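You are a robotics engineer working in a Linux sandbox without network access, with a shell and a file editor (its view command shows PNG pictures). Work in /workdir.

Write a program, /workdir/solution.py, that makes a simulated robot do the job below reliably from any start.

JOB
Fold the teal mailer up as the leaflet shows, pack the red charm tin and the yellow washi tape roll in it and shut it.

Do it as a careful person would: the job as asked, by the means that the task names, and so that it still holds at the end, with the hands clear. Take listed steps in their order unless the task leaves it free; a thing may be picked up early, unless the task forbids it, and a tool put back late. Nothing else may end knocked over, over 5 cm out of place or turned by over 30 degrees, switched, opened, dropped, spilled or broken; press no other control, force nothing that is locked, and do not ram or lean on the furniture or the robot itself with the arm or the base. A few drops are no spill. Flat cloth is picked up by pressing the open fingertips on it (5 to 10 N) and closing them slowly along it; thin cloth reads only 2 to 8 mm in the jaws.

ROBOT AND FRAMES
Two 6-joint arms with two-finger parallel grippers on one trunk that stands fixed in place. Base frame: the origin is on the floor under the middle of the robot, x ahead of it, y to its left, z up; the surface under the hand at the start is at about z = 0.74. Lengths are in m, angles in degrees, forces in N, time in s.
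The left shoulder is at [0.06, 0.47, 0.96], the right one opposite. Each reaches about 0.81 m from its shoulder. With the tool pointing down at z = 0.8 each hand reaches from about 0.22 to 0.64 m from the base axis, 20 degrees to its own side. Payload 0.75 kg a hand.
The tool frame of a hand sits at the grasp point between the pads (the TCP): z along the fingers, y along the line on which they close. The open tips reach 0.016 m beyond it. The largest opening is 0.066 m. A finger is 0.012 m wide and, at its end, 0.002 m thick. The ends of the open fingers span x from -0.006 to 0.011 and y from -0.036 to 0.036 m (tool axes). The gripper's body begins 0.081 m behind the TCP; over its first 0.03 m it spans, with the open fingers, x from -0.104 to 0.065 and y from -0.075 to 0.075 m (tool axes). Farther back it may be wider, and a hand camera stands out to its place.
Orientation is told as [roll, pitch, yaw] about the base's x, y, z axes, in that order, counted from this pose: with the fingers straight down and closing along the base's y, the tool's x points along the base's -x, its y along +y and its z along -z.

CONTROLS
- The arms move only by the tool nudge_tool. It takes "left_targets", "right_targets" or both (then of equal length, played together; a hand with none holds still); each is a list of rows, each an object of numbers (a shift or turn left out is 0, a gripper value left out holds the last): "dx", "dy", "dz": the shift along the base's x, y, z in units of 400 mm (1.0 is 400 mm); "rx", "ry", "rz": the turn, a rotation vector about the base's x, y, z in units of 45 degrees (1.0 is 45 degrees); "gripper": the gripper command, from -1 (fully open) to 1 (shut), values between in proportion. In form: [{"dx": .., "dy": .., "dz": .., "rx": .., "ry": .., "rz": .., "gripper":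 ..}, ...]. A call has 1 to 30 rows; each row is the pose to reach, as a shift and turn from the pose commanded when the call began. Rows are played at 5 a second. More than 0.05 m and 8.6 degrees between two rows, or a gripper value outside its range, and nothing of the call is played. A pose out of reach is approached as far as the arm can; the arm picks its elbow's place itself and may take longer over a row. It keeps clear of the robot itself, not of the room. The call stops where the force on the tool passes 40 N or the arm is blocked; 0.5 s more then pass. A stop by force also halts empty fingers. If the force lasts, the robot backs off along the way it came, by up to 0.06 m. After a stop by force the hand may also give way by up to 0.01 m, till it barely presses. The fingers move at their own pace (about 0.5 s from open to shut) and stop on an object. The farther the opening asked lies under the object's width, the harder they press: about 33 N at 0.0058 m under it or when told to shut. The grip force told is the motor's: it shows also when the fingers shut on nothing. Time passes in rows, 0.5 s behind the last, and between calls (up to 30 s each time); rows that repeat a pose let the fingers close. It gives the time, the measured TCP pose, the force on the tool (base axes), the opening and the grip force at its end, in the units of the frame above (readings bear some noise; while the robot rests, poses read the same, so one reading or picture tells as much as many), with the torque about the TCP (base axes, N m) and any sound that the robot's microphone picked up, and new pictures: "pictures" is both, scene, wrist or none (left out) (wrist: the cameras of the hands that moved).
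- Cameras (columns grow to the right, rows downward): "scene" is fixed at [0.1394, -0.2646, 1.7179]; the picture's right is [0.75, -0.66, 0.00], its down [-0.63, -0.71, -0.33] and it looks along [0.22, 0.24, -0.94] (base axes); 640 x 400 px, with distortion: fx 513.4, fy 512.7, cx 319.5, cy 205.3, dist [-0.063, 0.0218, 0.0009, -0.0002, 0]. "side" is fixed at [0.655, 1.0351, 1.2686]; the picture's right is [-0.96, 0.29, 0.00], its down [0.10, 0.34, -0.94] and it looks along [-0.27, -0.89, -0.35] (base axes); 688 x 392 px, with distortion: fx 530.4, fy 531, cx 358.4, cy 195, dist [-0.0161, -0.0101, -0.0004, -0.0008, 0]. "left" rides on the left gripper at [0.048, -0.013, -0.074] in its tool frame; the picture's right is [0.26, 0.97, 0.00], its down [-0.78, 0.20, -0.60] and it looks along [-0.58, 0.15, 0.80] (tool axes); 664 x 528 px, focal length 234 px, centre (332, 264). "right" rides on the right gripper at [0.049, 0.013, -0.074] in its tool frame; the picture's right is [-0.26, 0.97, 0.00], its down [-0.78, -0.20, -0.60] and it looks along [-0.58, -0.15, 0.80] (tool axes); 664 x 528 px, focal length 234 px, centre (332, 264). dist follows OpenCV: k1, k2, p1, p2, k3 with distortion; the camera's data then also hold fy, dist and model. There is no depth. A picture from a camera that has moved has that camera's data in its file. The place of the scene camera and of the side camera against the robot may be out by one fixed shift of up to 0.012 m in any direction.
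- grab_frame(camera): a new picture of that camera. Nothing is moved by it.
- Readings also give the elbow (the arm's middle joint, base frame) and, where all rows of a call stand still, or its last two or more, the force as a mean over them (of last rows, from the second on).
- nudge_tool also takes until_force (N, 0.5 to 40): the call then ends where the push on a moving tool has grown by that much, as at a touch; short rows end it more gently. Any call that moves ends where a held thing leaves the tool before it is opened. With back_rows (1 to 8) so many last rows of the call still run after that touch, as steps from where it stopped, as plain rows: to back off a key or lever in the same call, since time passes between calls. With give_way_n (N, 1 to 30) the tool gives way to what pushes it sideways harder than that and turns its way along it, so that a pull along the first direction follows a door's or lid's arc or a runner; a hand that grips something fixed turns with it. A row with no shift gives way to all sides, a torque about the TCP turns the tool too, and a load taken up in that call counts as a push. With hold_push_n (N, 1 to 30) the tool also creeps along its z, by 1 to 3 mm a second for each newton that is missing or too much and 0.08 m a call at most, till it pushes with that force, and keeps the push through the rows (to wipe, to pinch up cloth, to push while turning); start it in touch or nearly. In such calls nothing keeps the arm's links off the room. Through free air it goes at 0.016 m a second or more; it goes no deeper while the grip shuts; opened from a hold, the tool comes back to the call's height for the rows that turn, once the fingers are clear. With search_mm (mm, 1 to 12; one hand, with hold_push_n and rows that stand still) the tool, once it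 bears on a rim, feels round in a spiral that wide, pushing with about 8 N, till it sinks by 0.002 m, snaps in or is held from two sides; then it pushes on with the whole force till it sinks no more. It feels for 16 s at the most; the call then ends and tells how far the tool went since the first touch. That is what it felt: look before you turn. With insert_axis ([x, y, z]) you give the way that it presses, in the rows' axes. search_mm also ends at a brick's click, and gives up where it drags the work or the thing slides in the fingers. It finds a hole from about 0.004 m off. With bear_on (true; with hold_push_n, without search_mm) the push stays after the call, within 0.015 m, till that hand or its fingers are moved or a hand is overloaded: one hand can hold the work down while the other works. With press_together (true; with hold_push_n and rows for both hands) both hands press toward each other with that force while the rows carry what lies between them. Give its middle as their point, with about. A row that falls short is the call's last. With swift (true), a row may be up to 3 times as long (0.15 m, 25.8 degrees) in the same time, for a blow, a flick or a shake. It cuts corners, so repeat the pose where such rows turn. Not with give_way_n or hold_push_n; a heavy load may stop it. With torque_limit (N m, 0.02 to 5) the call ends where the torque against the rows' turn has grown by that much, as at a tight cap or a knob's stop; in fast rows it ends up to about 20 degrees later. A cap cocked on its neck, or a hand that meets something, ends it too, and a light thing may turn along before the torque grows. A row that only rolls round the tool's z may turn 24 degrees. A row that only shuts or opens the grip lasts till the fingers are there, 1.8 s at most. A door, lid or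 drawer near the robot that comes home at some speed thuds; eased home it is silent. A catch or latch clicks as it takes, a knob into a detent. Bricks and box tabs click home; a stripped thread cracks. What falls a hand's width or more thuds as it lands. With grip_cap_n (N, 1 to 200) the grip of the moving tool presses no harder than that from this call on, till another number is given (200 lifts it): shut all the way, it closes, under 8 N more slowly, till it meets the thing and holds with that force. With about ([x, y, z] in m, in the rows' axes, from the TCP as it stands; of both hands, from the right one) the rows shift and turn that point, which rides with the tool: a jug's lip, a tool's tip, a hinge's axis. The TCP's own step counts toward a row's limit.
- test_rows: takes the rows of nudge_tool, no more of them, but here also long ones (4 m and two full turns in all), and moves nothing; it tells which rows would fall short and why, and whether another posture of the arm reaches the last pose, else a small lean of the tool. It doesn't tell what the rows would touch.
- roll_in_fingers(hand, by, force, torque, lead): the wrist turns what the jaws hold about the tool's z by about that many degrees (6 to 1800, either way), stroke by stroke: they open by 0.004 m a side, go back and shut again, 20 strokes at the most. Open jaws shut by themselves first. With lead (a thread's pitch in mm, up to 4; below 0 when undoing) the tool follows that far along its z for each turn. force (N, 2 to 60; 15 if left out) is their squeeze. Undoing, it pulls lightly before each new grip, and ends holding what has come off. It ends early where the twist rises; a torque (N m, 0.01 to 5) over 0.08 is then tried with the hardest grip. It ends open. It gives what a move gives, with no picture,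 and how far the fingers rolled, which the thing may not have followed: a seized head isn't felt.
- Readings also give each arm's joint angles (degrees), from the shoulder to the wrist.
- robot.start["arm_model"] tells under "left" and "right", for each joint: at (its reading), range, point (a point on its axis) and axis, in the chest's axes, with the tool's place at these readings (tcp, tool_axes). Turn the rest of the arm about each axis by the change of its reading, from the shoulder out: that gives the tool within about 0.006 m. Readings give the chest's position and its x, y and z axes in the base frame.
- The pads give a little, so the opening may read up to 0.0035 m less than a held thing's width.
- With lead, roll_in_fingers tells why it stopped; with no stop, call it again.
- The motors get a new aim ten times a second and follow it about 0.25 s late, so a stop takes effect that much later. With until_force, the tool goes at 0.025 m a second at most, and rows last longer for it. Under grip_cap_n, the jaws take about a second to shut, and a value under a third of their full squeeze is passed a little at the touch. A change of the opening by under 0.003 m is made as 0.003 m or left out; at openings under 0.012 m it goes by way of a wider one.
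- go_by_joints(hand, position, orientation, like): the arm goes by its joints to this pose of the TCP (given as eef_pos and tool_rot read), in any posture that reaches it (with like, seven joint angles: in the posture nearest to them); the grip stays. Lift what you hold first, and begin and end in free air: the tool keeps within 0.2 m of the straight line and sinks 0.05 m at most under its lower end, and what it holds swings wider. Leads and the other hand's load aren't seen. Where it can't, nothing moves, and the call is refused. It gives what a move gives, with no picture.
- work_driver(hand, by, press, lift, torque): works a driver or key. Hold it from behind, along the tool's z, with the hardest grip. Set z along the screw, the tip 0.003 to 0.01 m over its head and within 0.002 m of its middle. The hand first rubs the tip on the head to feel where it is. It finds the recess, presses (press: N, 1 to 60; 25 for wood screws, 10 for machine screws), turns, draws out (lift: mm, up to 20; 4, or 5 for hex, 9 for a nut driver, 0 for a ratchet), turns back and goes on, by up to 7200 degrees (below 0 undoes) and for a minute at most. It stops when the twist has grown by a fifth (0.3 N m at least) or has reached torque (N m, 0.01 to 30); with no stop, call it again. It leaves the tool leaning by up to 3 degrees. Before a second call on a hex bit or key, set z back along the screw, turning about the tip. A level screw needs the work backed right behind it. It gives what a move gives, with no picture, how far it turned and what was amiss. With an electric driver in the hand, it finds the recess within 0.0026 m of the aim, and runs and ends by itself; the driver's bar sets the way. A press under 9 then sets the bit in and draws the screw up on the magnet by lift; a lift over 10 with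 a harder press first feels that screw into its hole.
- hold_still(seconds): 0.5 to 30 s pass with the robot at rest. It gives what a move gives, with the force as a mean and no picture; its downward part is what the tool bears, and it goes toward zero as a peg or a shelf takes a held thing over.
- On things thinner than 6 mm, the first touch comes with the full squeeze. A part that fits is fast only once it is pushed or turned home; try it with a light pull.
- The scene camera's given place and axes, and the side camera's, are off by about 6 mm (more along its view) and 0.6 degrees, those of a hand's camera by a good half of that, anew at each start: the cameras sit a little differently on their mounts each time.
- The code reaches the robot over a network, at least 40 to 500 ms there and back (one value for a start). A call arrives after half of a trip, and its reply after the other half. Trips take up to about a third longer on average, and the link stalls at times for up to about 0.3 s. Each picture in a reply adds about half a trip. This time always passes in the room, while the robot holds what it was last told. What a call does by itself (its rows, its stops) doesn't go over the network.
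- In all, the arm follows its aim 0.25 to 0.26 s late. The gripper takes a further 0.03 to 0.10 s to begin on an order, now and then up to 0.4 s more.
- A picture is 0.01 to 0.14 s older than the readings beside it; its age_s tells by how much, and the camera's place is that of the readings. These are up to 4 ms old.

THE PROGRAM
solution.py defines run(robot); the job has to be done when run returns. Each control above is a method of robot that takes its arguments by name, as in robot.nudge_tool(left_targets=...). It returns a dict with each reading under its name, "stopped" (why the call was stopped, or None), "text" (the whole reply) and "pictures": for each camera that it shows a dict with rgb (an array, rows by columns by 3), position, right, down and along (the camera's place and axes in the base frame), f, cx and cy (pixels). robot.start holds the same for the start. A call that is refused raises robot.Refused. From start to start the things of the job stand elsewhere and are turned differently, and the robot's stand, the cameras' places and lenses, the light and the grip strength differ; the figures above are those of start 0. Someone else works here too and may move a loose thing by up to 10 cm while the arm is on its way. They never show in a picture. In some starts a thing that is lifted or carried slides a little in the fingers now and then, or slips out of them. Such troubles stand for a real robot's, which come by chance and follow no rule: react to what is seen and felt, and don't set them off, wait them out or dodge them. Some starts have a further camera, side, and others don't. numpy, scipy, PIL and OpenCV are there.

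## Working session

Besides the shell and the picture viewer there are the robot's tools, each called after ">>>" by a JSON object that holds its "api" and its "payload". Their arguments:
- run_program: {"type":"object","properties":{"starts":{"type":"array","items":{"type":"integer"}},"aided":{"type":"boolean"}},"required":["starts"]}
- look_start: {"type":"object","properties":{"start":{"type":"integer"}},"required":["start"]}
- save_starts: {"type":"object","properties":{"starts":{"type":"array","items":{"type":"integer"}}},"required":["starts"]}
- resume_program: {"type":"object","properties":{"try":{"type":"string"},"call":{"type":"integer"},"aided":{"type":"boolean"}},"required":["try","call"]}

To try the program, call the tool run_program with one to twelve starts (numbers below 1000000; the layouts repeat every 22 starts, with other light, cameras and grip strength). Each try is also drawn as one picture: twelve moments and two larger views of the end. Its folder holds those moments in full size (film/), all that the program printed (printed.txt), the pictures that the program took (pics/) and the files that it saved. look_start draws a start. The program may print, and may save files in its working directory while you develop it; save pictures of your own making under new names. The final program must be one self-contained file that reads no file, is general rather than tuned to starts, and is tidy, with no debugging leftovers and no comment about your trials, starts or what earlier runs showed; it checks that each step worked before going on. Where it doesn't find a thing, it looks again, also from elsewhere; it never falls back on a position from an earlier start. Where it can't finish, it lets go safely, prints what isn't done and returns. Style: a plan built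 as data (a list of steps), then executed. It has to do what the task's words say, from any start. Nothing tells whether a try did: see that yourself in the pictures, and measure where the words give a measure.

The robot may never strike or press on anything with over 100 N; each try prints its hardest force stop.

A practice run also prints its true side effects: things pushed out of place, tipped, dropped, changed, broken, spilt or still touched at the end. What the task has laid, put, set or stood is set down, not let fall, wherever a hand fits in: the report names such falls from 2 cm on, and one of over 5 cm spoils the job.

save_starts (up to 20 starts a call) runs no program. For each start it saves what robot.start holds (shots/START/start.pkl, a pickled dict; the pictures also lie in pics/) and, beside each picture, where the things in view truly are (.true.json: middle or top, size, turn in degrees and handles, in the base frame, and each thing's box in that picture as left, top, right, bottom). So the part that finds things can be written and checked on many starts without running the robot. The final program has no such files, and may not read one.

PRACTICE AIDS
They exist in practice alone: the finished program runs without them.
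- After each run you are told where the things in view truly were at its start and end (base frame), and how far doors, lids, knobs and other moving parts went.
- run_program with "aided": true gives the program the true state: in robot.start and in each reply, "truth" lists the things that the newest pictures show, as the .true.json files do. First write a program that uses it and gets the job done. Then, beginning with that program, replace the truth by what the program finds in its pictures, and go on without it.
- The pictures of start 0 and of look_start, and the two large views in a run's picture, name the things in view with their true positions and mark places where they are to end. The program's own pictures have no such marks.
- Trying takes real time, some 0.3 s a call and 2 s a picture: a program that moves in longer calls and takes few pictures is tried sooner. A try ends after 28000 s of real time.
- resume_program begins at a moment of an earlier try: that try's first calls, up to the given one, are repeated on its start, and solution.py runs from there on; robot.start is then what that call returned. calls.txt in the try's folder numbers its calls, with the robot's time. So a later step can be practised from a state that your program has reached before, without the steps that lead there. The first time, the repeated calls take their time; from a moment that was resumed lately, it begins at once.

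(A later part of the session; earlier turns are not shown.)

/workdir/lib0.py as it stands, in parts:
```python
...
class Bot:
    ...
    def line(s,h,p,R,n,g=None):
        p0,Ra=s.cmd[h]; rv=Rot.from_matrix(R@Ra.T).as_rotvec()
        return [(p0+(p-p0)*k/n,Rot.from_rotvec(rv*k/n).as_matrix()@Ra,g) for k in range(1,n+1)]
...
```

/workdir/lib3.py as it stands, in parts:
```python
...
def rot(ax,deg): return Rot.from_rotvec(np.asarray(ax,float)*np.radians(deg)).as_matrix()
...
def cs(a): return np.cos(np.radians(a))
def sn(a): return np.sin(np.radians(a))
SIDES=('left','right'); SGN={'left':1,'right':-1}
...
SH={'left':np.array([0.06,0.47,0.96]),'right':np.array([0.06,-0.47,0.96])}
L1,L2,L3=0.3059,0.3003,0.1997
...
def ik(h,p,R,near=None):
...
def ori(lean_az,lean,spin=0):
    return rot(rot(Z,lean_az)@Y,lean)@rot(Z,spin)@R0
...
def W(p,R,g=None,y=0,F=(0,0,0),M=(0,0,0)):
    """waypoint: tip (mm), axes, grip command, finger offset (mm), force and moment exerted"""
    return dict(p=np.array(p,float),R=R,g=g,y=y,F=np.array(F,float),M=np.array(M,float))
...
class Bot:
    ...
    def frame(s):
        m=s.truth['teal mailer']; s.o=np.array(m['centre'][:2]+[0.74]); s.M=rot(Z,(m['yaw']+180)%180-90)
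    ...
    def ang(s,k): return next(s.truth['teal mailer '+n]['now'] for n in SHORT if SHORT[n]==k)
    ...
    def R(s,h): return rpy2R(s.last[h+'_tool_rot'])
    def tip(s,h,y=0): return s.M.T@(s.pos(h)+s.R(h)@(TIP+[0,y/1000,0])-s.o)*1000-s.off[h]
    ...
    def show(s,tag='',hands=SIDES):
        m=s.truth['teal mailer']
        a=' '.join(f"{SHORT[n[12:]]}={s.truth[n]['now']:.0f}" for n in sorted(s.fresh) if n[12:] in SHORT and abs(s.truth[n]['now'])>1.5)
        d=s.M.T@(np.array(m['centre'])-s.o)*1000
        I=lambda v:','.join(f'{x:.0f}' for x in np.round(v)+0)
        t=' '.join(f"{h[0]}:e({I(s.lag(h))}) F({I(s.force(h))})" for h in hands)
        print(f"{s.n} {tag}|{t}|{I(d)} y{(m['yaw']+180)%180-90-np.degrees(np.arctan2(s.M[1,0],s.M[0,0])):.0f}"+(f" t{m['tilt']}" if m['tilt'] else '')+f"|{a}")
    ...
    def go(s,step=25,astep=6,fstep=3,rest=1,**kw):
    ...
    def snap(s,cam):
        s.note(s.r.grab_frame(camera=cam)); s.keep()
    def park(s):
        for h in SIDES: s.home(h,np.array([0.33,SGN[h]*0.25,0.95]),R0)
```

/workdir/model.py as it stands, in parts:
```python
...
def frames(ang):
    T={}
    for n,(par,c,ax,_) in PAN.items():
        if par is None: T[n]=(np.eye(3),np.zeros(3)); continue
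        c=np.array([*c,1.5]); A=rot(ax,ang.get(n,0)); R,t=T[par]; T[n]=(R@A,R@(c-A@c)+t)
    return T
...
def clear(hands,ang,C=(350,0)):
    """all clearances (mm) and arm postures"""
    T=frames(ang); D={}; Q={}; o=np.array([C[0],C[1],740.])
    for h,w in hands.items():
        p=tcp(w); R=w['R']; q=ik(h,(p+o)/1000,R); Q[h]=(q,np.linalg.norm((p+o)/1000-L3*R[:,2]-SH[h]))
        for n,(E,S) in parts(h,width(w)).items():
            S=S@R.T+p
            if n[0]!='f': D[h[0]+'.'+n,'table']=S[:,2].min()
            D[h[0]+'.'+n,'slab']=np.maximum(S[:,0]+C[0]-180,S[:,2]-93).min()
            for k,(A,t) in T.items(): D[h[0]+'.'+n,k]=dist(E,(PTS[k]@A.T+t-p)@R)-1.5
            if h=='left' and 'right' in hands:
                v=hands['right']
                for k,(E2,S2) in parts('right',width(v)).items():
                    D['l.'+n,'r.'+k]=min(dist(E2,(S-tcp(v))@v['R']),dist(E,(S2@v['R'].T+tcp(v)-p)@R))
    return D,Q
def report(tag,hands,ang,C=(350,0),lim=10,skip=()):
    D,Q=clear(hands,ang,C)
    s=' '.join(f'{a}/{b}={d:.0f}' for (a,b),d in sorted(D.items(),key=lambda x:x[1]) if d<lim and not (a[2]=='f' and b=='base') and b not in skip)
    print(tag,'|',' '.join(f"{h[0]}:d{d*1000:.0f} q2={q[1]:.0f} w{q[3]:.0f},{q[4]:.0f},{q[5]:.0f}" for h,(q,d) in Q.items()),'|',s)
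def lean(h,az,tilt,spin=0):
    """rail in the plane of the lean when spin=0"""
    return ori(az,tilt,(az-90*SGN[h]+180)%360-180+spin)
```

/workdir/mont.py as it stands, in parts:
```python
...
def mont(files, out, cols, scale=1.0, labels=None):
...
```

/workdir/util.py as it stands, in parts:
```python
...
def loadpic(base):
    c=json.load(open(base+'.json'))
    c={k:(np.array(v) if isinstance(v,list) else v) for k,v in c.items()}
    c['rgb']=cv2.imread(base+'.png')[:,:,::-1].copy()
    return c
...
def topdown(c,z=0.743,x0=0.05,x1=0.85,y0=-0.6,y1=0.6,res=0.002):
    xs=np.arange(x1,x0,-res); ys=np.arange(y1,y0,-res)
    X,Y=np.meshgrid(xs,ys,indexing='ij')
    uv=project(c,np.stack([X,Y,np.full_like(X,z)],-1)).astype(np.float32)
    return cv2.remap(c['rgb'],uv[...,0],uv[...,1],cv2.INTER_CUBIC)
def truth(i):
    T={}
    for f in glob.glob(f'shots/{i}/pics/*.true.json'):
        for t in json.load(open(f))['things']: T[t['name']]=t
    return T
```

View /workdir/start0/pics/000_scene.png

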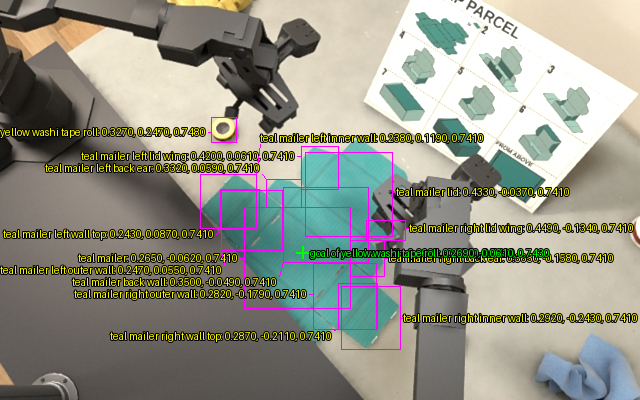

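```bash
cd /workdir; ls -lt v | head -40; ls runs; cat util.py; cat mont.py; cat runs/017_start14/printed.txt 2>/dev/null | head -60; nproc
```

```text
total 3792
-rw-r--r-- 1 agent agent 1522914 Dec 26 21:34 a.png
-rw-r--r-- 1 agent agent 2356314 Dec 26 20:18 b.png
003_start16
004_start19
005_start19
006_start19
007_start19
008_start19
009_start4
009_start9
010_start4
010_start9
011_start4
012_start26
012_start4
012_start48
013_start4
014_start26
014_start4
015_start26
015_start4
015_start48
016_start26
016_start4
016_start48
017_start18
017_start40
017_start46
018_start18
019_start40
import json, cv2, numpy as np, glob, pickle
from mont import mont
def loadpic(base):
    c=json.load(open(base+'.json'))
    c={k:(np.array(v) if isinstance(v,list) else v) for k,v in c.items()}
    c['rgb']=cv2.imread(base+'.png')[:,:,::-1].copy()
    return c
def project(c,P):
    P=np.asarray(P,float); d=P-c['position']
    z=d@c['along']; x=d@c['right']/z; y=d@c['down']/z
    if 'dist' in c:
        k1,k2,p1,p2,k3=c['dist']; r2=x*x+y*y; s=1+r2*(k1+r2*(k2+r2*k3))
        x,y=x*s+2*p1*x*y+p2*(r2+2*x*x), y*s+p1*(r2+2*y*y)+2*p2*x*y
    return np.stack([c['f']*x+c['cx'],c.get('fy',c['f'])*y+c['cy']],-1)
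def topdown(c,z=0.743,x0=0.05,x1=0.85,y0=-0.6,y1=0.6,res=0.002):
    xs=np.arange(x1,x0,-res); ys=np.arange(y1,y0,-res)
    X,Y=np.meshgrid(xs,ys,indexing='ij')
    uv=project(c,np.stack([X,Y,np.full_like(X,z)],-1)).astype(np.float32)
    return cv2.remap(c['rgb'],uv[...,0],uv[...,1],cv2.INTER_CUBIC)
def truth(i):
    T={}
    for f in glob.glob(f'shots/{i}/pics/*.true.json'):
        for t in json.load(open(f))['things']: T[t['name']]=t
    return T
import sys, cv2, numpy as np
def mont(files, out, cols, scale=1.0, labels=None):
    ims=[]
    for i,f in enumerate(files):
        im=cv2.imread(f) if isinstance(f,str) else f
        if im is None: im=np.zeros((100,100,3),np.uint8)
        im=cv2.resize(im,None,fx=scale,fy=scale,interpolation=cv2.INTER_AREA if scale<1 else cv2.INTER_CUBIC)
        if labels: 
            cv2.putText(im,str(labels[i]),(4,18),0,0.6,(0,0,0),3); cv2.putText(im,str(labels[i]),(4,18),0,0.6,(0,255,255),1)
        ims.append(im)
    h=max(i.shape[0] for i in ims); w=max(i.shape[1] for i in ims)
    rows=(len(ims)+cols-1)//cols
    M=np.zeros((rows*h,cols*w,3),np.uint8)
    for k,im in enumerate(ims):
        M[k//cols*h:k//cols*h+im.shape[0],k%cols*w:k%cols*w+im.shape[1]]=im
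    cv2.imwrite(out,M)
if __name__=='__main__':
    out=sys.argv[1]; cols=int(sys.argv[2]); sc=float(sys.argv[3]); fs=sys.argv[4:]
    mont(fs,out,cols,sc,[f.split('/')[-1][:-4] for f in fs])
2
```

```bash
cd /workdir; cat runs/017_start18/printed.txt | head -70; ls runs/017_start18 runs/017_start18/film runs/017_start18/pics; python3 - <<'E'
import cv2
im=cv2.imread('shots/0/pics/000_scene.png') 
import glob; print(glob.glob('shots/0/pics/*'))
E
```

```text
7 pre|l:e(0,-1,5) F(3,-11,-18) r:e(-2,-2,0) F(2,9,-7)|1,-1,2 y0|
8 a 13 r 52|r:e(1,0,1) F(0,6,0)|1,-1,2 y0|eRB=13
9 a 26 r 53|r:e(1,0,2) F(1,8,-3)|1,-1,2 y0|eRB=26
10 a 38 r 53|r:e(1,0,2) F(-2,3,2)|1,-1,2 y0|eRB=38
12 rest||1,-2,2 y0|eRB=14
13 under|r:e(1,0,1) F(-1,1,0)|1,-2,2 y0|eRB=38
14 push 50|r:e(0,1,3) F(0,2,-1)|1,-2,2 y0|eRB=58
15 push 70|r:e(0,0,2) F(1,3,1)|1,-2,2 y0|eRB=74
16 push 90|r:e(0,0,1) F(1,5,-3)|1,-2,2 y0|eRB=94
17 back||2,-2,2 y0|eRB=58
19 push 70|r:e(0,0,2) F(-2,-2,4)|2,-2,2 y0|eRB=74
20 push 90|r:e(0,-1,1) F(-3,-4,7)|2,-2,2 y0|eRB=93
21 push 115|r:e(0,-2,-1) F(0,1,2)|2,-3,2 y0|eRB=118
22 back||2,-3,2 y0|eRB=59
24 push 70|r:e(0,1,1) F(1,3,0)|2,-3,2 y0|eRB=76
25 push 90|r:e(0,0,2) F(0,3,0)|2,-3,2 y0|eRB=95
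26 push 115|r:e(0,-1,0) F(0,1,1)|2,-3,2 y0|eRB=118
27 push 140|r:e(0,-1,-2) F(-1,0,1)|2,-3,2 y0|eRB=145
28 back||2,-3,2 y0|eRB=74
runs/017_start18:
calls.txt
film
film.png
hist.pkl
log.pkl
pics
printed.txt
solution.py

runs/017_start18/film:
00_0s.png
01_3s.png
02_3s.png
03_9s.png
04_15s.png
05_21s.png
06_21s.png
07_26s.png
08_32s.png
09_38s.png
10_38s.png
11_41s.png

runs/017_start18/pics:
000_left.json
000_left.png
000_right.json
000_right.png
000_scene.json
000_scene.png
000_side.json
000_side.png
003_scene.json
003_scene.png
022_side.json
022_side.png
028_side.json
028_side.png
035_side.json
035_side.png
['shots/0/pics/000_scene.png', 'shots/0/pics/000_left.json', 'shots/0/pics/000_left.png', 'shots/0/pics/000_side.true.json', 'shots/0/pics/000_scene.json', 'shots/0/pics/000_scene.true.json', 'shots/0/pics/000_right.true.json', 'shots/0/pics/000_right.png', 'shots/0/pics/000_left.true.json', 'shots/0/pics/000_side.json', 'shots/0/pics/000_right.json', 'shots/0/pics/000_side.png']
```

View /workdir/start0/pics/000_side.png

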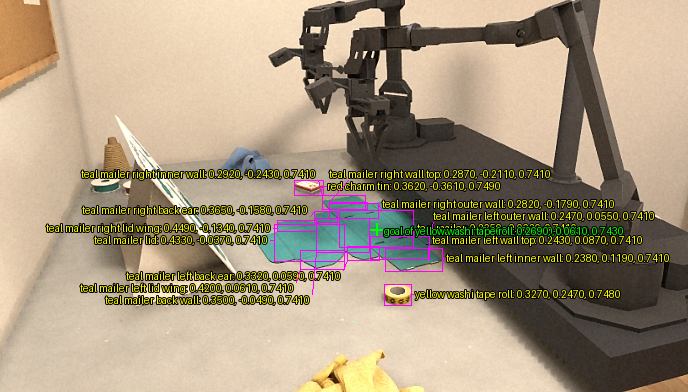

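```bash
cd /workdir; python3 - <<'E'
from util import *
ims=[]
for i in range(22):
    c=loadpic(f'shots/{i}/pics/000_scene'); T=truth(i)
    im=topdown(c,x0=0.05,x1=0.80,y0=-0.6,y1=0.6,res=0.004)[:,:,::-1].copy()
    P=lambda x,y:(int((0.6-y)/0.004),int((0.8-x)/0.004))
    for x in (0.2,0.4,0.6): cv2.line(im,P(x,0.6),P(x,-0.6),(0,0,255),1)
    for y in (-0.3,0,0.3): cv2.line(im,P(0.05,y),P(0.8,y),(0,0,255),1)
    ims.append(im)
    if i<2: print([n for n in T if not n.startswith('teal mailer ')])
mont(ims,'v/a.png',5,1.0,list(range(22)))
E
```

```text
['teal mailer', 'red charm tin', 'yellow washi tape roll']
['teal mailer', 'red charm tin', 'yellow washi tape roll']
```

View /workdir/v/a.png

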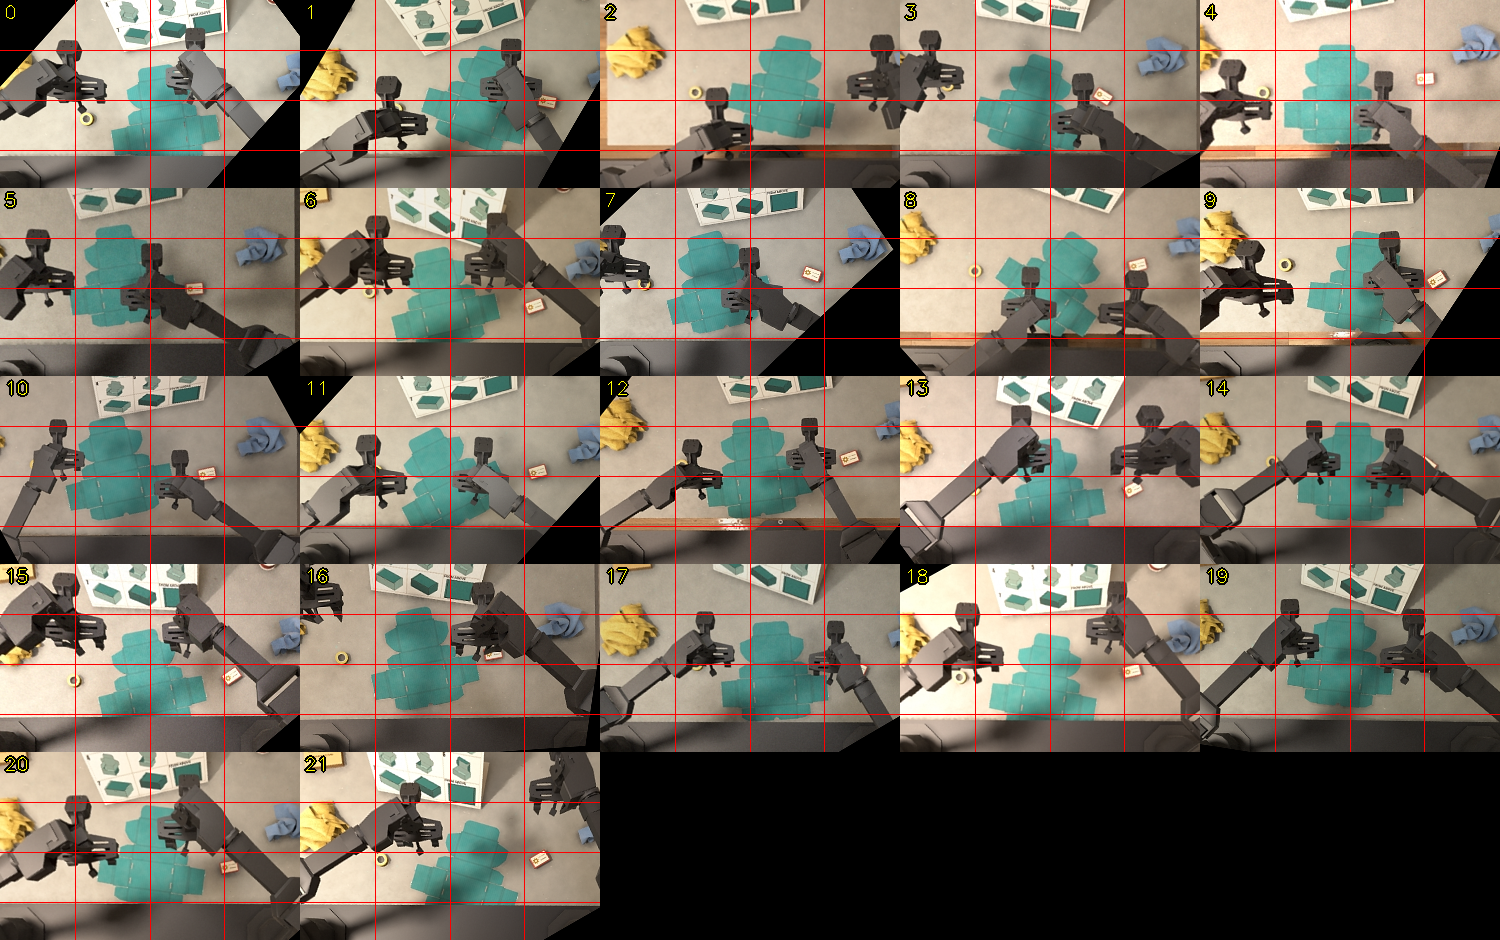

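```bash
cd /workdir; python3 - <<'E'
s=open('model.py').read()
s=s.replace("T=frames(ang); D={}; Q={}; o=np.array([C[0],C[1],740.])","T=frames(ang); D={}; Q={}; o=np.array([C[0],C[1],740.]); M=rot(Z,C[2] if len(C)>2 else 0)")
s=s.replace("q=ik(h,(p+o)/1000,R); Q[h]=(q,np.linalg.norm((p+o)/1000-L3*R[:,2]-SH[h]))","q=ik(h,(M@p+o)/1000,M@R); Q[h]=(q,np.linalg.norm((M@p+o)/1000-L3*M@R[:,2]-SH[h]))")
s=s.replace("np.maximum(S[:,0]+C[0]-180,S[:,2]-93)","np.maximum(S@M[0]+C[0]-180,S[:,2]-93)")
open('model.py','w').write(s)
E
cat > p1.py <<'E'
from model import *
c=np.array([56.5,0,1.5]); rad=lambda a: X*cs(a)+Z*sn(a)
C=(280,20,-30)
H=W((25,30,3),lean('left',130,40),1)
report('a0',dict(left=H,right=W((80,-139,0),ori(-90,12),-1,-33)),{},C)
for a in (0,30,60):
    report(f'b{a}',dict(left=H,right=W(c+42*rad(a-4)+[0,-75,0],ori(-90,48),-1,-33)),dict(eRB=35,B=a),C,skip=('B',))
H=W((-40,0,3),lean('left',150,48),1)
for az,tl,v,sp in ((-82,55,-72,0),(-60,50,-72,0),(-45,45,-72,90),(-60,50,-72,90),(-20,50,-40,0),(-20,50,-40,90)):
  for a in (30,60,90,120,140):
    report(f'{az},{sp} c{a}',dict(left=H,right=W(c+48*rad(a-7)+[0,v,0],lean('right',az,tl,sp),1)),dict(eRB=50,B=a),C,lim=5)
E
python3 p1.py
```

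```text
a0 | l:d384 q2=36 w107,18,-40 r:d384 q2=29 w2,26,84 | r.f-/eRB=1 r.f+/B=9
b0 | l:d384 q2=36 w107,18,-40 r:d329 q2=32 w166,26,-83 | r.f-/eRB=-8 r.f-/wR=7 r.f-/Lid=8
b30 | l:d384 q2=36 w107,18,-40 r:d325 q2=27 w165,22,-81 | r.f-/eRB=-7 r.f-/wR=1 r.f-/Lid=7
b60 | l:d384 q2=36 w107,18,-40 r:d323 q2=24 w169,20,-83 | r.f-/eRB=-5 r.f-/wR=1 r.motor/wR=8 r.rail/wR=9
-82,0 c30 | l:d318 q2=34 w-166,31,-96 r:d306 q2=34 w152,41,-81 | l.cam/slab=-23 l.rail/slab=-20 l.motor/slab=-15 r.f-/wR=-7 r.f+/wR=-4 r.f+/B=-4 r.f-/eRB=-3 r.f-/B=-3 r.f+/Lid=-2 r.f+/eRB=-2 l.f+/F=2 l.f+/slab=3 r.f-/Lid=5
-82,0 c60 | l:d318 q2=34 w-166,31,-96 r:d299 q2=30 w154,39,-81 | l.cam/slab=-23 l.rail/slab=-20 l.motor/slab=-15 r.f+/wR=-14 r.f+/B=-5 r.f-/eRB=-3 r.f-/B=-2 r.f+/eRB=-1 r.f+/Lid=-1 r.f-/wR=0 r.rail/wR=1 r.motor/wR=1 l.f+/F=2 l.f+/slab=3
-82,0 c90 | l:d318 q2=34 w-166,31,-96 r:d294 q2=28 w160,37,-82 | l.cam/slab=-23 l.rail/slab=-20 l.motor/slab=-15 r.rail/wR=-7 r.f+/wR=-7 r.f+/B=-2 r.f-/B=-1 r.f-/eRB=-1 r.f+/Lid=-1 r.f+/eRB=0 r.f-/wR=0 l.f+/F=2 l.f+/slab=3
-82,0 c120 | l:d318 q2=34 w-166,31,-96 r:d292 q2=28 w167,37,-85 | l.cam/slab=-23 l.rail/slab=-20 l.motor/slab=-15 r.f-/B=-0 r.f-/eRB=0 r.f+/B=1 l.f+/F=2 l.f+/slab=3 r.cam/wR=4 r.f+/Lid=4 r.f+/wR=4 r.f-/wR=4 r.f+/eRB=4 r.f-/Lid=5
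-82,0 c140 | l:d318 q2=34 w-166,31,-96 r:d294 q2=30 w171,39,-87 | l.cam/slab=-23 l.rail/slab=-20 l.motor/slab=-15 l.rail/Lid=-12 l.rail/T=-12 l.block/wL=-3 r.cam/slab=-1 r.f-/B=0 r.f-/eRB=2 r.f+/B=2 l.f+/F=2 l.f+/slab=3
-60,0 c30 | l:d318 q2=34 w-166,31,-96 r:d351 q2=35 w105,39,-58 | l.cam/slab=-23 l.rail/slab=-20 l.motor/slab=-15 r.f-/wR=-14 r.f+/Lid=-4 r.f+/wR=-4 r.f+/B=-4 r.f-/B=-3 r.f-/eRB=-2 r.f+/eRB=-0 r.motor/wR=2 r.rail/wR=2 l.f+/F=2 r.f-/Lid=3 l.f+/slab=3
-60,0 c60 | l:d318 q2=34 w-166,31,-96 r:d343 q2=31 w105,37,-55 | l.cam/slab=-23 l.rail/slab=-20 l.motor/slab=-15 r.f+/wR=-15 r.rail/wR=-12 r.motor/wR=-8 r.f+/B=-4 r.f+/Lid=-1 r.f-/wR=-1 r.f+/eRB=-1 r.f-/B=-0 r.f-/eRB=-0 l.f+/F=2 l.f+/slab=3
-60,0 c90 | l:d318 q2=34 w-166,31,-96 r:d335 q2=29 w108,35,-55 | l.cam/slab=-23 l.rail/slab=-20 l.motor/slab=-15 r.f+/B=-0 r.f+/wR=0 r.f-/B=0 r.f+/Lid=1 r.cam/wR=2 l.f+/F=2 r.f+/eRB=3 r.f-/eRB=3 l.f+/slab=3 r.rail/wR=4
-60,0 c120 | l:d318 q2=34 w-166,31,-96 r:d329 q2=29 w114,34,-59 | l.cam/slab=-23 l.rail/slab=-20 l.motor/slab=-15 r.f+/B=1 r.f-/B=1 l.f+/F=2 l.f+/slab=3 r.f-/eRB=4 r.f+/Lid=4
-60,0 c140 | l:d318 q2=34 w-166,31,-96 r:d328 q2=30 w120,34,-62 | l.cam/slab=-23 l.rail/slab=-20 l.motor/slab=-15 l.rail/Lid=-12 l.rail/T=-12 l.block/wL=-3 r.f-/B=1 r.f+/B=1 l.f+/F=2 l.f+/slab=3 r.f-/eRB=4 r.f+/Lid=5
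-45,90 c30 | l:d318 q2=34 w-166,31,-96 r:d390 q2=36 w76,43,-132 | l.cam/slab=-23 l.rail/slab=-20 l.motor/slab=-15 r.rail/Lid=-7 r.f-/wR=-7 r.rail/wR=-5 r.f-/Lid=-5 r.f+/wR=-5 r.rail/T=-5 r.f+/B=-5 r.f-/B=-3 r.f+/eRB=-3 r.motor/wR=-2 r.cam/wR=1 r.f+/Lid=1 l.f+/F=2 l.f+/slab=3
-45,90 c60 | l:d318 q2=34 w-166,31,-96 r:d382 q2=32 w76,42,-129 | l.cam/slab=-23 l.rail/slab=-20 l.motor/slab=-15 r.motor/wR=-14 r.f+/wR=-14 r.rail/wR=-12 r.f-/wR=-9 r.f-/Lid=-5 r.f+/B=-4 r.f+/Lid=-4 r.f-/B=-1 r.f+/eRB=1 l.f+/F=2 l.f+/slab=3
-45,90 c90 | l:d318 q2=34 w-166,31,-96 r:d374 q2=30 w78,40,-128 | l.cam/slab=-23 l.rail/slab=-20 l.motor/slab=-15 r.f+/wR=0 r.f+/B=0 r.f+/Lid=0 r.f-/B=1 l.f+/F=2 l.f+/slab=3 r.f-/Lid=3 r.block/T=4
-45,90 c120 | l:d318 q2=34 w-166,31,-96 r:d367 q2=30 w82,38,-130 | l.cam/slab=-23 l.rail/slab=-20 l.motor/slab=-15 r.f+/B=2 l.f+/F=2 r.f-/B=3 l.f+/slab=3 r.f+/Lid=4
-45,90 c140 | l:d318 q2=34 w-166,31,-96 r:d365 q2=31 w86,37,-132 | l.cam/slab=-23 l.rail/slab=-20 l.motor/slab=-15 l.rail/Lid=-12 l.rail/T=-12 l.block/wL=-3 r.f+/B=2 r.f-/B=2 l.f+/F=2 l.f+/slab=3 r.f+/eRB=5
-60,90 c30 | l:d318 q2=34 w-166,31,-96 r:d350 q2=35 w105,39,-148 | l.cam/slab=-23 l.rail/slab=-20 l.motor/slab=-15 r.f-/wR=-8 r.rail/wR=-7 r.f+/eRB=-5 r.f+/B=-5 r.f-/Lid=-4 r.f-/B=-4 r.f+/wR=-2 l.f+/F=2 r.f-/eRB=3 r.f+/Lid=3 l.f+/slab=3 r.motor/wR=3
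-60,90 c60 | l:d318 q2=34 w-166,31,-96 r:d342 q2=31 w105,37,-145 | l.cam/slab=-23 l.rail/slab=-20 l.motor/slab=-15 r.motor/wR=-11 r.f+/wR=-9 r.f-/wR=-9 r.rail/wR=-9 r.f+/B=-5 r.f+/Lid=-3 r.f-/Lid=-2 r.f+/eRB=-2 r.f-/B=-1 l.f+/F=2 l.f+/slab=3
-60,90 c90 | l:d318 q2=34 w-166,31,-96 r:d334 q2=28 w108,35,-145 | l.cam/slab=-23 l.rail/slab=-20 l.motor/slab=-15 r.f+/wR=-6 r.f+/Lid=-0 r.f+/B=0 r.f-/B=2 l.f+/F=2 r.f+/eRB=3 l.f+/slab=3 r.f-/Lid=4
-60,90 c120 | l:d318 q2=34 w-166,31,-96 r:d329 q2=28 w115,34,-149 | l.cam/slab=-23 l.rail/slab=-20 l.motor/slab=-15 r.f+/B=2 l.f+/F=2 r.f-/B=3 l.f+/slab=3 r.f+/eRB=4 r.f+/Lid=5
-60,90 c140 | l:d318 q2=34 w-166,31,-96 r:d327 q2=30 w120,34,-152 | l.cam/slab=-23 l.rail/slab=-20 l.motor/slab=-15 l.rail/Lid=-12 l.rail/T=-12 l.block/wL=-3 r.f+/B=1 r.f-/B=2 l.f+/F=2 l.f+/slab=3 r.f+/eRB=4
-20,0 c30 | l:d318 q2=34 w-166,31,-96 r:d488 q2=50 w56,66,-38 | l.cam/slab=-23 l.rail/slab=-20 r.block/T=-19 l.motor/slab=-15 r.motor/Lid=-13 r.rail/wR=-12 r.rail/Lid=-12 r.motor/T=-11 r.motor/wR=-10 r.f-/wR=-8 r.f-/Lid=-8 r.f+/Lid=-4 r.f+/B=-4 r.block/Lid=-1 r.rail/T=1 r.f-/B=1 l.f+/F=2 l.f+/slab=3
-20,0 c60 | l:d318 q2=34 w-166,31,-96 r:d480 q2=46 w57,66,-37 | l.cam/slab=-23 l.rail/slab=-20 l.motor/slab=-15 r.rail/Lid=-12 r.rail/T=-7 r.cam/wR=-6 r.f+/Lid=-6 r.rail/wR=-4 r.f+/B=-0 r.f+/wR=0 r.cam/Lid=2 r.f-/B=2 l.f+/F=2 r.motor/wR=3 l.f+/slab=3 r.motor/Lid=4
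-20,0 c90 | l:d318 q2=34 w-166,31,-96 r:d470 q2=44 w58,64,-36 | l.cam/slab=-23 l.rail/slab=-20 l.motor/slab=-15 r.f+/B=1 l.f+/F=2 r.f-/B=3 l.f+/slab=3 r.f+/Lid=4
-20,0 c120 | l:d318 q2=34 w-166,31,-96 r:d463 q2=43 w61,61,-37 | l.cam/slab=-23 l.rail/slab=-20 l.motor/slab=-15 r.f+/B=2 r.f-/B=2 l.f+/F=2 l.f+/slab=3
-20,0 c140 | l:d318 q2=34 w-166,31,-96 r:d459 q2=44 w62,60,-38 | l.cam/slab=-23 l.rail/slab=-20 l.motor/slab=-15 l.rail/Lid=-12 l.rail/T=-12 l.block/wL=-3 l.f+/F=2 r.f-/B=3 r.f+/B=3 l.f+/slab=3
-20,90 c30 | l:d318 q2=34 w-166,31,-96 r:d486 q2=49 w57,66,-129 | l.cam/slab=-23 l.rail/slab=-20 l.motor/slab=-15 r.f-/Lid=-13 r.motor/Lid=-13 r.rail/Lid=-12 r.motor/T=-11 r.motor/wR=-11 r.rail/T=-10 r.f+/Lid=-9 r.f+/wR=-7 r.rail/wR=-6 r.f+/B=-4 r.f-/B=-3 r.cam/wR=2 l.f+/F=2 l.f+/slab=3 r.cam/Lid=4
-20,90 c60 | l:d318 q2=34 w-166,31,-96 r:d477 q2=46 w57,66,-127 | l.cam/slab=-23 l.rail/slab=-20 r.block/T=-16 l.motor/slab=-15 r.f+/Lid=-11 r.f+/wR=-11 r.rail/wR=-7 r.block/Lid=-3 r.f+/B=-2 r.f-/Lid=-2 r.f-/B=-1 r.motor/wR=-0 r.motor/Lid=0 l.f+/F=2 r.block/wR=3 l.f+/slab=3 r.rail/Lid=4
-20,90 c90 | l:d318 q2=34 w-166,31,-96 r:d468 q2=43 w59,64,-126 | l.cam/slab=-23 l.rail/slab=-20 l.motor/slab=-15 r.f+/B=1 r.f-/B=1 l.f+/F=2 r.f+/Lid=3 l.f+/slab=3 r.f-/Lid=3
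-20,90 c120 | l:d318 q2=34 w-166,31,-96 r:d461 q2=43 w61,61,-127 | l.cam/slab=-23 l.rail/slab=-20 l.motor/slab=-15 l.f+/F=2 r.f+/B=3 r.f-/B=3 l.f+/slab=3 r.f+/Lid=5
-20,90 c140 | l:d318 q2=34 w-166,31,-96 r:d457 q2=44 w63,59,-128 | l.cam/slab=-23 l.rail/slab=-20 l.motor/slab=-15 l.rail/Lid=-12 l.rail/T=-12 l.block/wL=-3 l.f+/F=2 r.f+/B=3 r.f-/B=3 l.f+/slab=3
```

```bash
cd /workdir
cat > steps.py <<'E'
def lean(h,az,tilt,spin=0):
    """rail in the plane of the lean when spin=0"""
    return ori(az,tilt,(az-90*SGN[h]+180)%360-180+spin)
def V(*a): return np.array(a,float)
def other(h): return 'left' if h=='right' else 'right'
def yaw_of(b): return np.degrees(np.arctan2(b.M[1,0],b.M[0,0]))
def rise(b,hands=SIDES,dz=60):
    b.go(**{h:W(b.tip(h)+Z*dz,b.M.T@b.aim[h][1]) for h in hands},rest=0)
def drag(b,x,y,yaw,N=8):
    b.frame(); d=b.M.T@(V(x,y,0.74)-b.o)*1000; da=yaw-yaw_of(b)
    P={h:V(0,SGN[h]*75,3) for h in SIDES}
    R={h:lean(h,SGN[h]*105-yaw_of(b)-da/2,30) for h in SIDES}
    b.go(**{h:W(P[h]+Z*50,R[h],1) for h in SIDES},learn=True)
    b.go(**{h:W(P[h]+Z*10,R[h],1) for h in SIDES},step=12)
    b.go(**{h:W(P[h],R[h],1,F=-N*Z) for h in SIDES},step=5); b.show('press')
    P={h:b.tip(h) for h in SIDES}; n=int(max(np.linalg.norm(d)/20,abs(da)/8))+1
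    at=lambda h,t: rot(Z,da*t)@P[h]+d*t
    def fr(h,t):
        v=at(h,t+0.01)-at(h,t); return 0.3*N*v/np.linalg.norm(v)-N*Z
    b.go(**{h:[W(at(h,t),rot(Z,da*t)@R[h],1,F=fr(h,t)) for t in np.linspace(0,1,n+1)] for h in SIDES},step=12,rest=2); b.show('drag')
    b.go(**{h:W(b.tip(h),rot(Z,da)@R[h],1,F=-2*Z) for h in SIDES})
    rise(b); b.snap('scene'); b.frame(); print('at',b.o[:2]*1000,yaw_of(b))
def lift_edge(b,h,c,az,r,spin,hold,RH,fa,ft,N,key,goals=(12,24,36),need=8):
    o=other(h); c=V(*c,0); d=rot(Z,az)@X; R=ori(az,12,spin); y=33*np.sign(R[:,1]@d); hold=V(*hold,3)
    H=lambda f=0: W(hold,RH,1,F=f*d-N*Z)
    rad=lambda a: d*cs(a)+Z*sn(a)
    tan=lambda a: -d*sn(a)+Z*cs(a)
    b.go(**{o:W(hold+Z*20,RH,1),h:W(c+d*(r+8)+Z*40,R,-1,y)},learn=True)
    b.go(**{o:H(),h:W(c+d*(r+8)+Z*12,R,-1,y)},step=8); b.frame()
    for k in range(3):
        b.go(**{h:W(c+d*(r+8),R,-1,y,F=(0,0,-6))},step=6); b.off[h][2]+=b.tip(h,y)[2]
        b.go(**{h:W(c+d*r,R,-1,y,F=-d*fa-4*Z),o:H(fa+1)},step=4,rest=2); b.show('pre')
        t=b.tip(h,y); c1=t-d*r; c1[2]=0; a=0
        for goal in goals:
            f=fa*-rad((a+goal)/2)+min(goal/18,1)*ft*tan(goal)
            b.go(**{h:W(c1+r*rad(goal),R,-1,y,F=f),o:H(-f@d*0.8)},step=4)
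            t=b.tip(h,y)-c1; a=np.degrees(np.arctan2(t[2],t@d))
        b.show(f'a {a:.0f} r {np.hypot(t[2],t@d):.0f}',[h])
        b.go(**{h:W(c1+r*rad(a)+d*10,R,-1,y),o:H()},step=8)
        b.go(**{h:[W(c+d*(r+15)+Z*25,R,-1,y),W(c+d*(r+8)+Z*8,R,-1,y)]},step=10); b.show('rest',[])
        if sum(b.ang(k) for k in key.split('+'))>need: break
    return H
E
cat > e13.py <<'E'
def run(robot):
    b=Bot(robot); b.park(); b.snap('scene'); h='right'
    drag(b,0.31,-0.02,-28)
    RH=lean('left',115,35); hp=V(15,0,3)
    lift_edge(b,h,(80,-85),-90,52,0,hp[:2],RH,6,1.7,13,'eRB')
    c=V(56.5,0,1.5); rad=lambda a: X*cs(a)+Z*sn(a); tan=lambda a: -X*sn(a)+Z*cs(a)
    RH=lean('left',115,35,-180 if 0 else 0); hp=V(-15,0,3)
    H=lambda f=V(0,0,0): W(hp,RH,1,F=V(-f[0]*0.8,-f[1]*0.8,-13))
    RH=lean('left',100,40,-90)
    b.go(left=[W(V(15,0,15),b.M.T@b.aim['left'][1],1),W(hp+Z*15,RH,1)],astep=8); b.go(left=H(),step=6); b.show('hold')
    if b.variant in (0,2):
        R=ori(-90,48); y=-33
        b.go(right=[W((92,-150,8),R,-1,y),W((92,-135,1),R,-1,y),W((96,-95,1),R,-1,y,F=(0,1,-1)),W((98,-70,3),R,-1,y,F=(0,3,1))],left=H(Y*2),step=8); b.show('wedge',[h])
        for a in (20,40,62):
            f=tan(a)*min(1+a/20,3.5)
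            b.go(right=W(c+42*rad(a-4)-Y*70,R,-1,y,F=f),left=H(f),step=8); b.show(f'b{a}',[h])
        robot.hold_still(seconds=2); b.snap('side')
        b.go(right=[W(c+42*rad(20)-Y*75,R,-1,y),W((100,-160,15),R,-1,y)],left=H(),step=14); b.show('out',[])
    if b.variant in (0,1):
        R=lean(h,-80,48)
        b.go(right=[W((92,-160,10),R,1),W((92,-135,3),R,1),W((96,-95,3),R,1,F=(0,1,0)),W((100,-74,6),R,1,F=(0,3,1))],left=H(Y*2),step=8); b.show('wedge',[h])
        for a in (25,50,75,100):
            f=tan(a)*min(1+a/25,4)
            b.go(right=W(c+46*rad(a-7)-Y*72,R,1,F=f),left=H(f),step=8); b.show(f'c{a}',[h])
        robot.hold_still(seconds=2); b.snap('side')
        b.go(right=[W(c+46*rad(60)-Y*72,R,1),W(c+46*rad(30)-Y*75,R,1),W((110,-160,15),R,1)],left=H(),step=14); b.show('out',[])
    b.snap('scene')
E
cat lib3.py steps.py e13.py > solution.py; rm -f resume.pkl; cat > p1.py <<'E'
from model import *
C=(310,-20,-28)
for sp in (-90,90):
  for B in (60,100): report(f'{sp} {B}',dict(left=W((-15,0,3),lean('left',100,40,sp),1)),dict(B=B),C,lim=15)
print(lean('left',100,40,-90)[:,0])
report('d',dict(left=W((-25,105,3),lean('left',90,48,90),1),right=W((15,45,30),lean('right',-25,50,0),1)),dict(B=150,eRB=20),C,lim=12)
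report('d',dict(left=W((-25,105,3),lean('left',90,48,90),1),right=W((85,45,35),lean('right',-25,50,0),1)),dict(B=75,eRB=20),C,lim=12)
E
python3 p1.py
```

```text
-90 60 | l:d452 q2=44 w66,36,-110 | 
-90 100 | l:d452 q2=44 w66,36,-110 | l.rail/Lid=-10 l.rail/wL=-8 l.rail/B=2 l.rail/eLB=3 l.block/T=13 l.block/Lid=14
90 60 | l:d451 q2=44 w66,36,69 | l.block/iL=11 l.block/tL=12
90 100 | l:d451 q2=44 w66,36,69 | l.rail/Lid=-9 l.rail/wL=-8 l.rail/eLB=1 l.rail/B=2 l.block/iL=11 l.block/tL=12
[-0.1  0.8 -0.6]
d | l:d435 q2=45 w67,54,46 r:d524 q2=55 w58,64,-27 | l.f+/oL=-2 l.block/table=-2 l.f-/oL=-2 r.f-/B=0 r.f+/B=1 r.f+/Lid=3 r.f-/Lid=4 l.f+/wL=8 l.f-/wL=8 l.f+/tL=10 l.f-/tL=10 l.f+/iL=12 l.f-/iL=12
d | l:d435 q2=45 w67,54,46 r:d551 q2=59 w53,73,-24 | l.f+/oL=-2 l.block/table=-2 l.f-/oL=-2 r.rail/Lid=1 r.rail/T=4 l.f+/tL=10 l.f-/tL=10 r.cam/Lid=10 r.f+/B=11 r.f-/B=11 l.f+/iL=12 l.f-/iL=12
```

```bash
cd /workdir; python3 - <<'E'
s=open('e13.py').read()
s=s.replace("RH=lean('left',115,35); hp=V(15,0,3)","RH=lean('left',100,35,-170); hp=V(15,0,3)")
s=s.replace("    RH=lean('left',115,35,-180 if 0 else 0); hp=V(-15,0,3)\n","    hp=V(-15,0,3)\n").replace("    RH=lean('left',100,40,-90)\n","")
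open('e13.py','w').write(s)
E
cat lib3.py steps.py e13.py > solution.py; python3 -c "
from model import *
report('',dict(left=W((-15,0,3),lean('left',100,35,-170),1)),dict(B=100),(310,-20,-28),lim=25)"
```

```text
 | l:d458 q2=43 w55,35,-179 | l.cam/wL=6 l.cam/Lid=6 l.cam/B=7 l.rail/Lid=11 l.cam/eLB=15 l.f-/F=19 l.rail/T=21 l.motor/Lid=21 l.rail/oL=22 l.motor/wL=22 l.motor/T=24 l.f+/F=24
```

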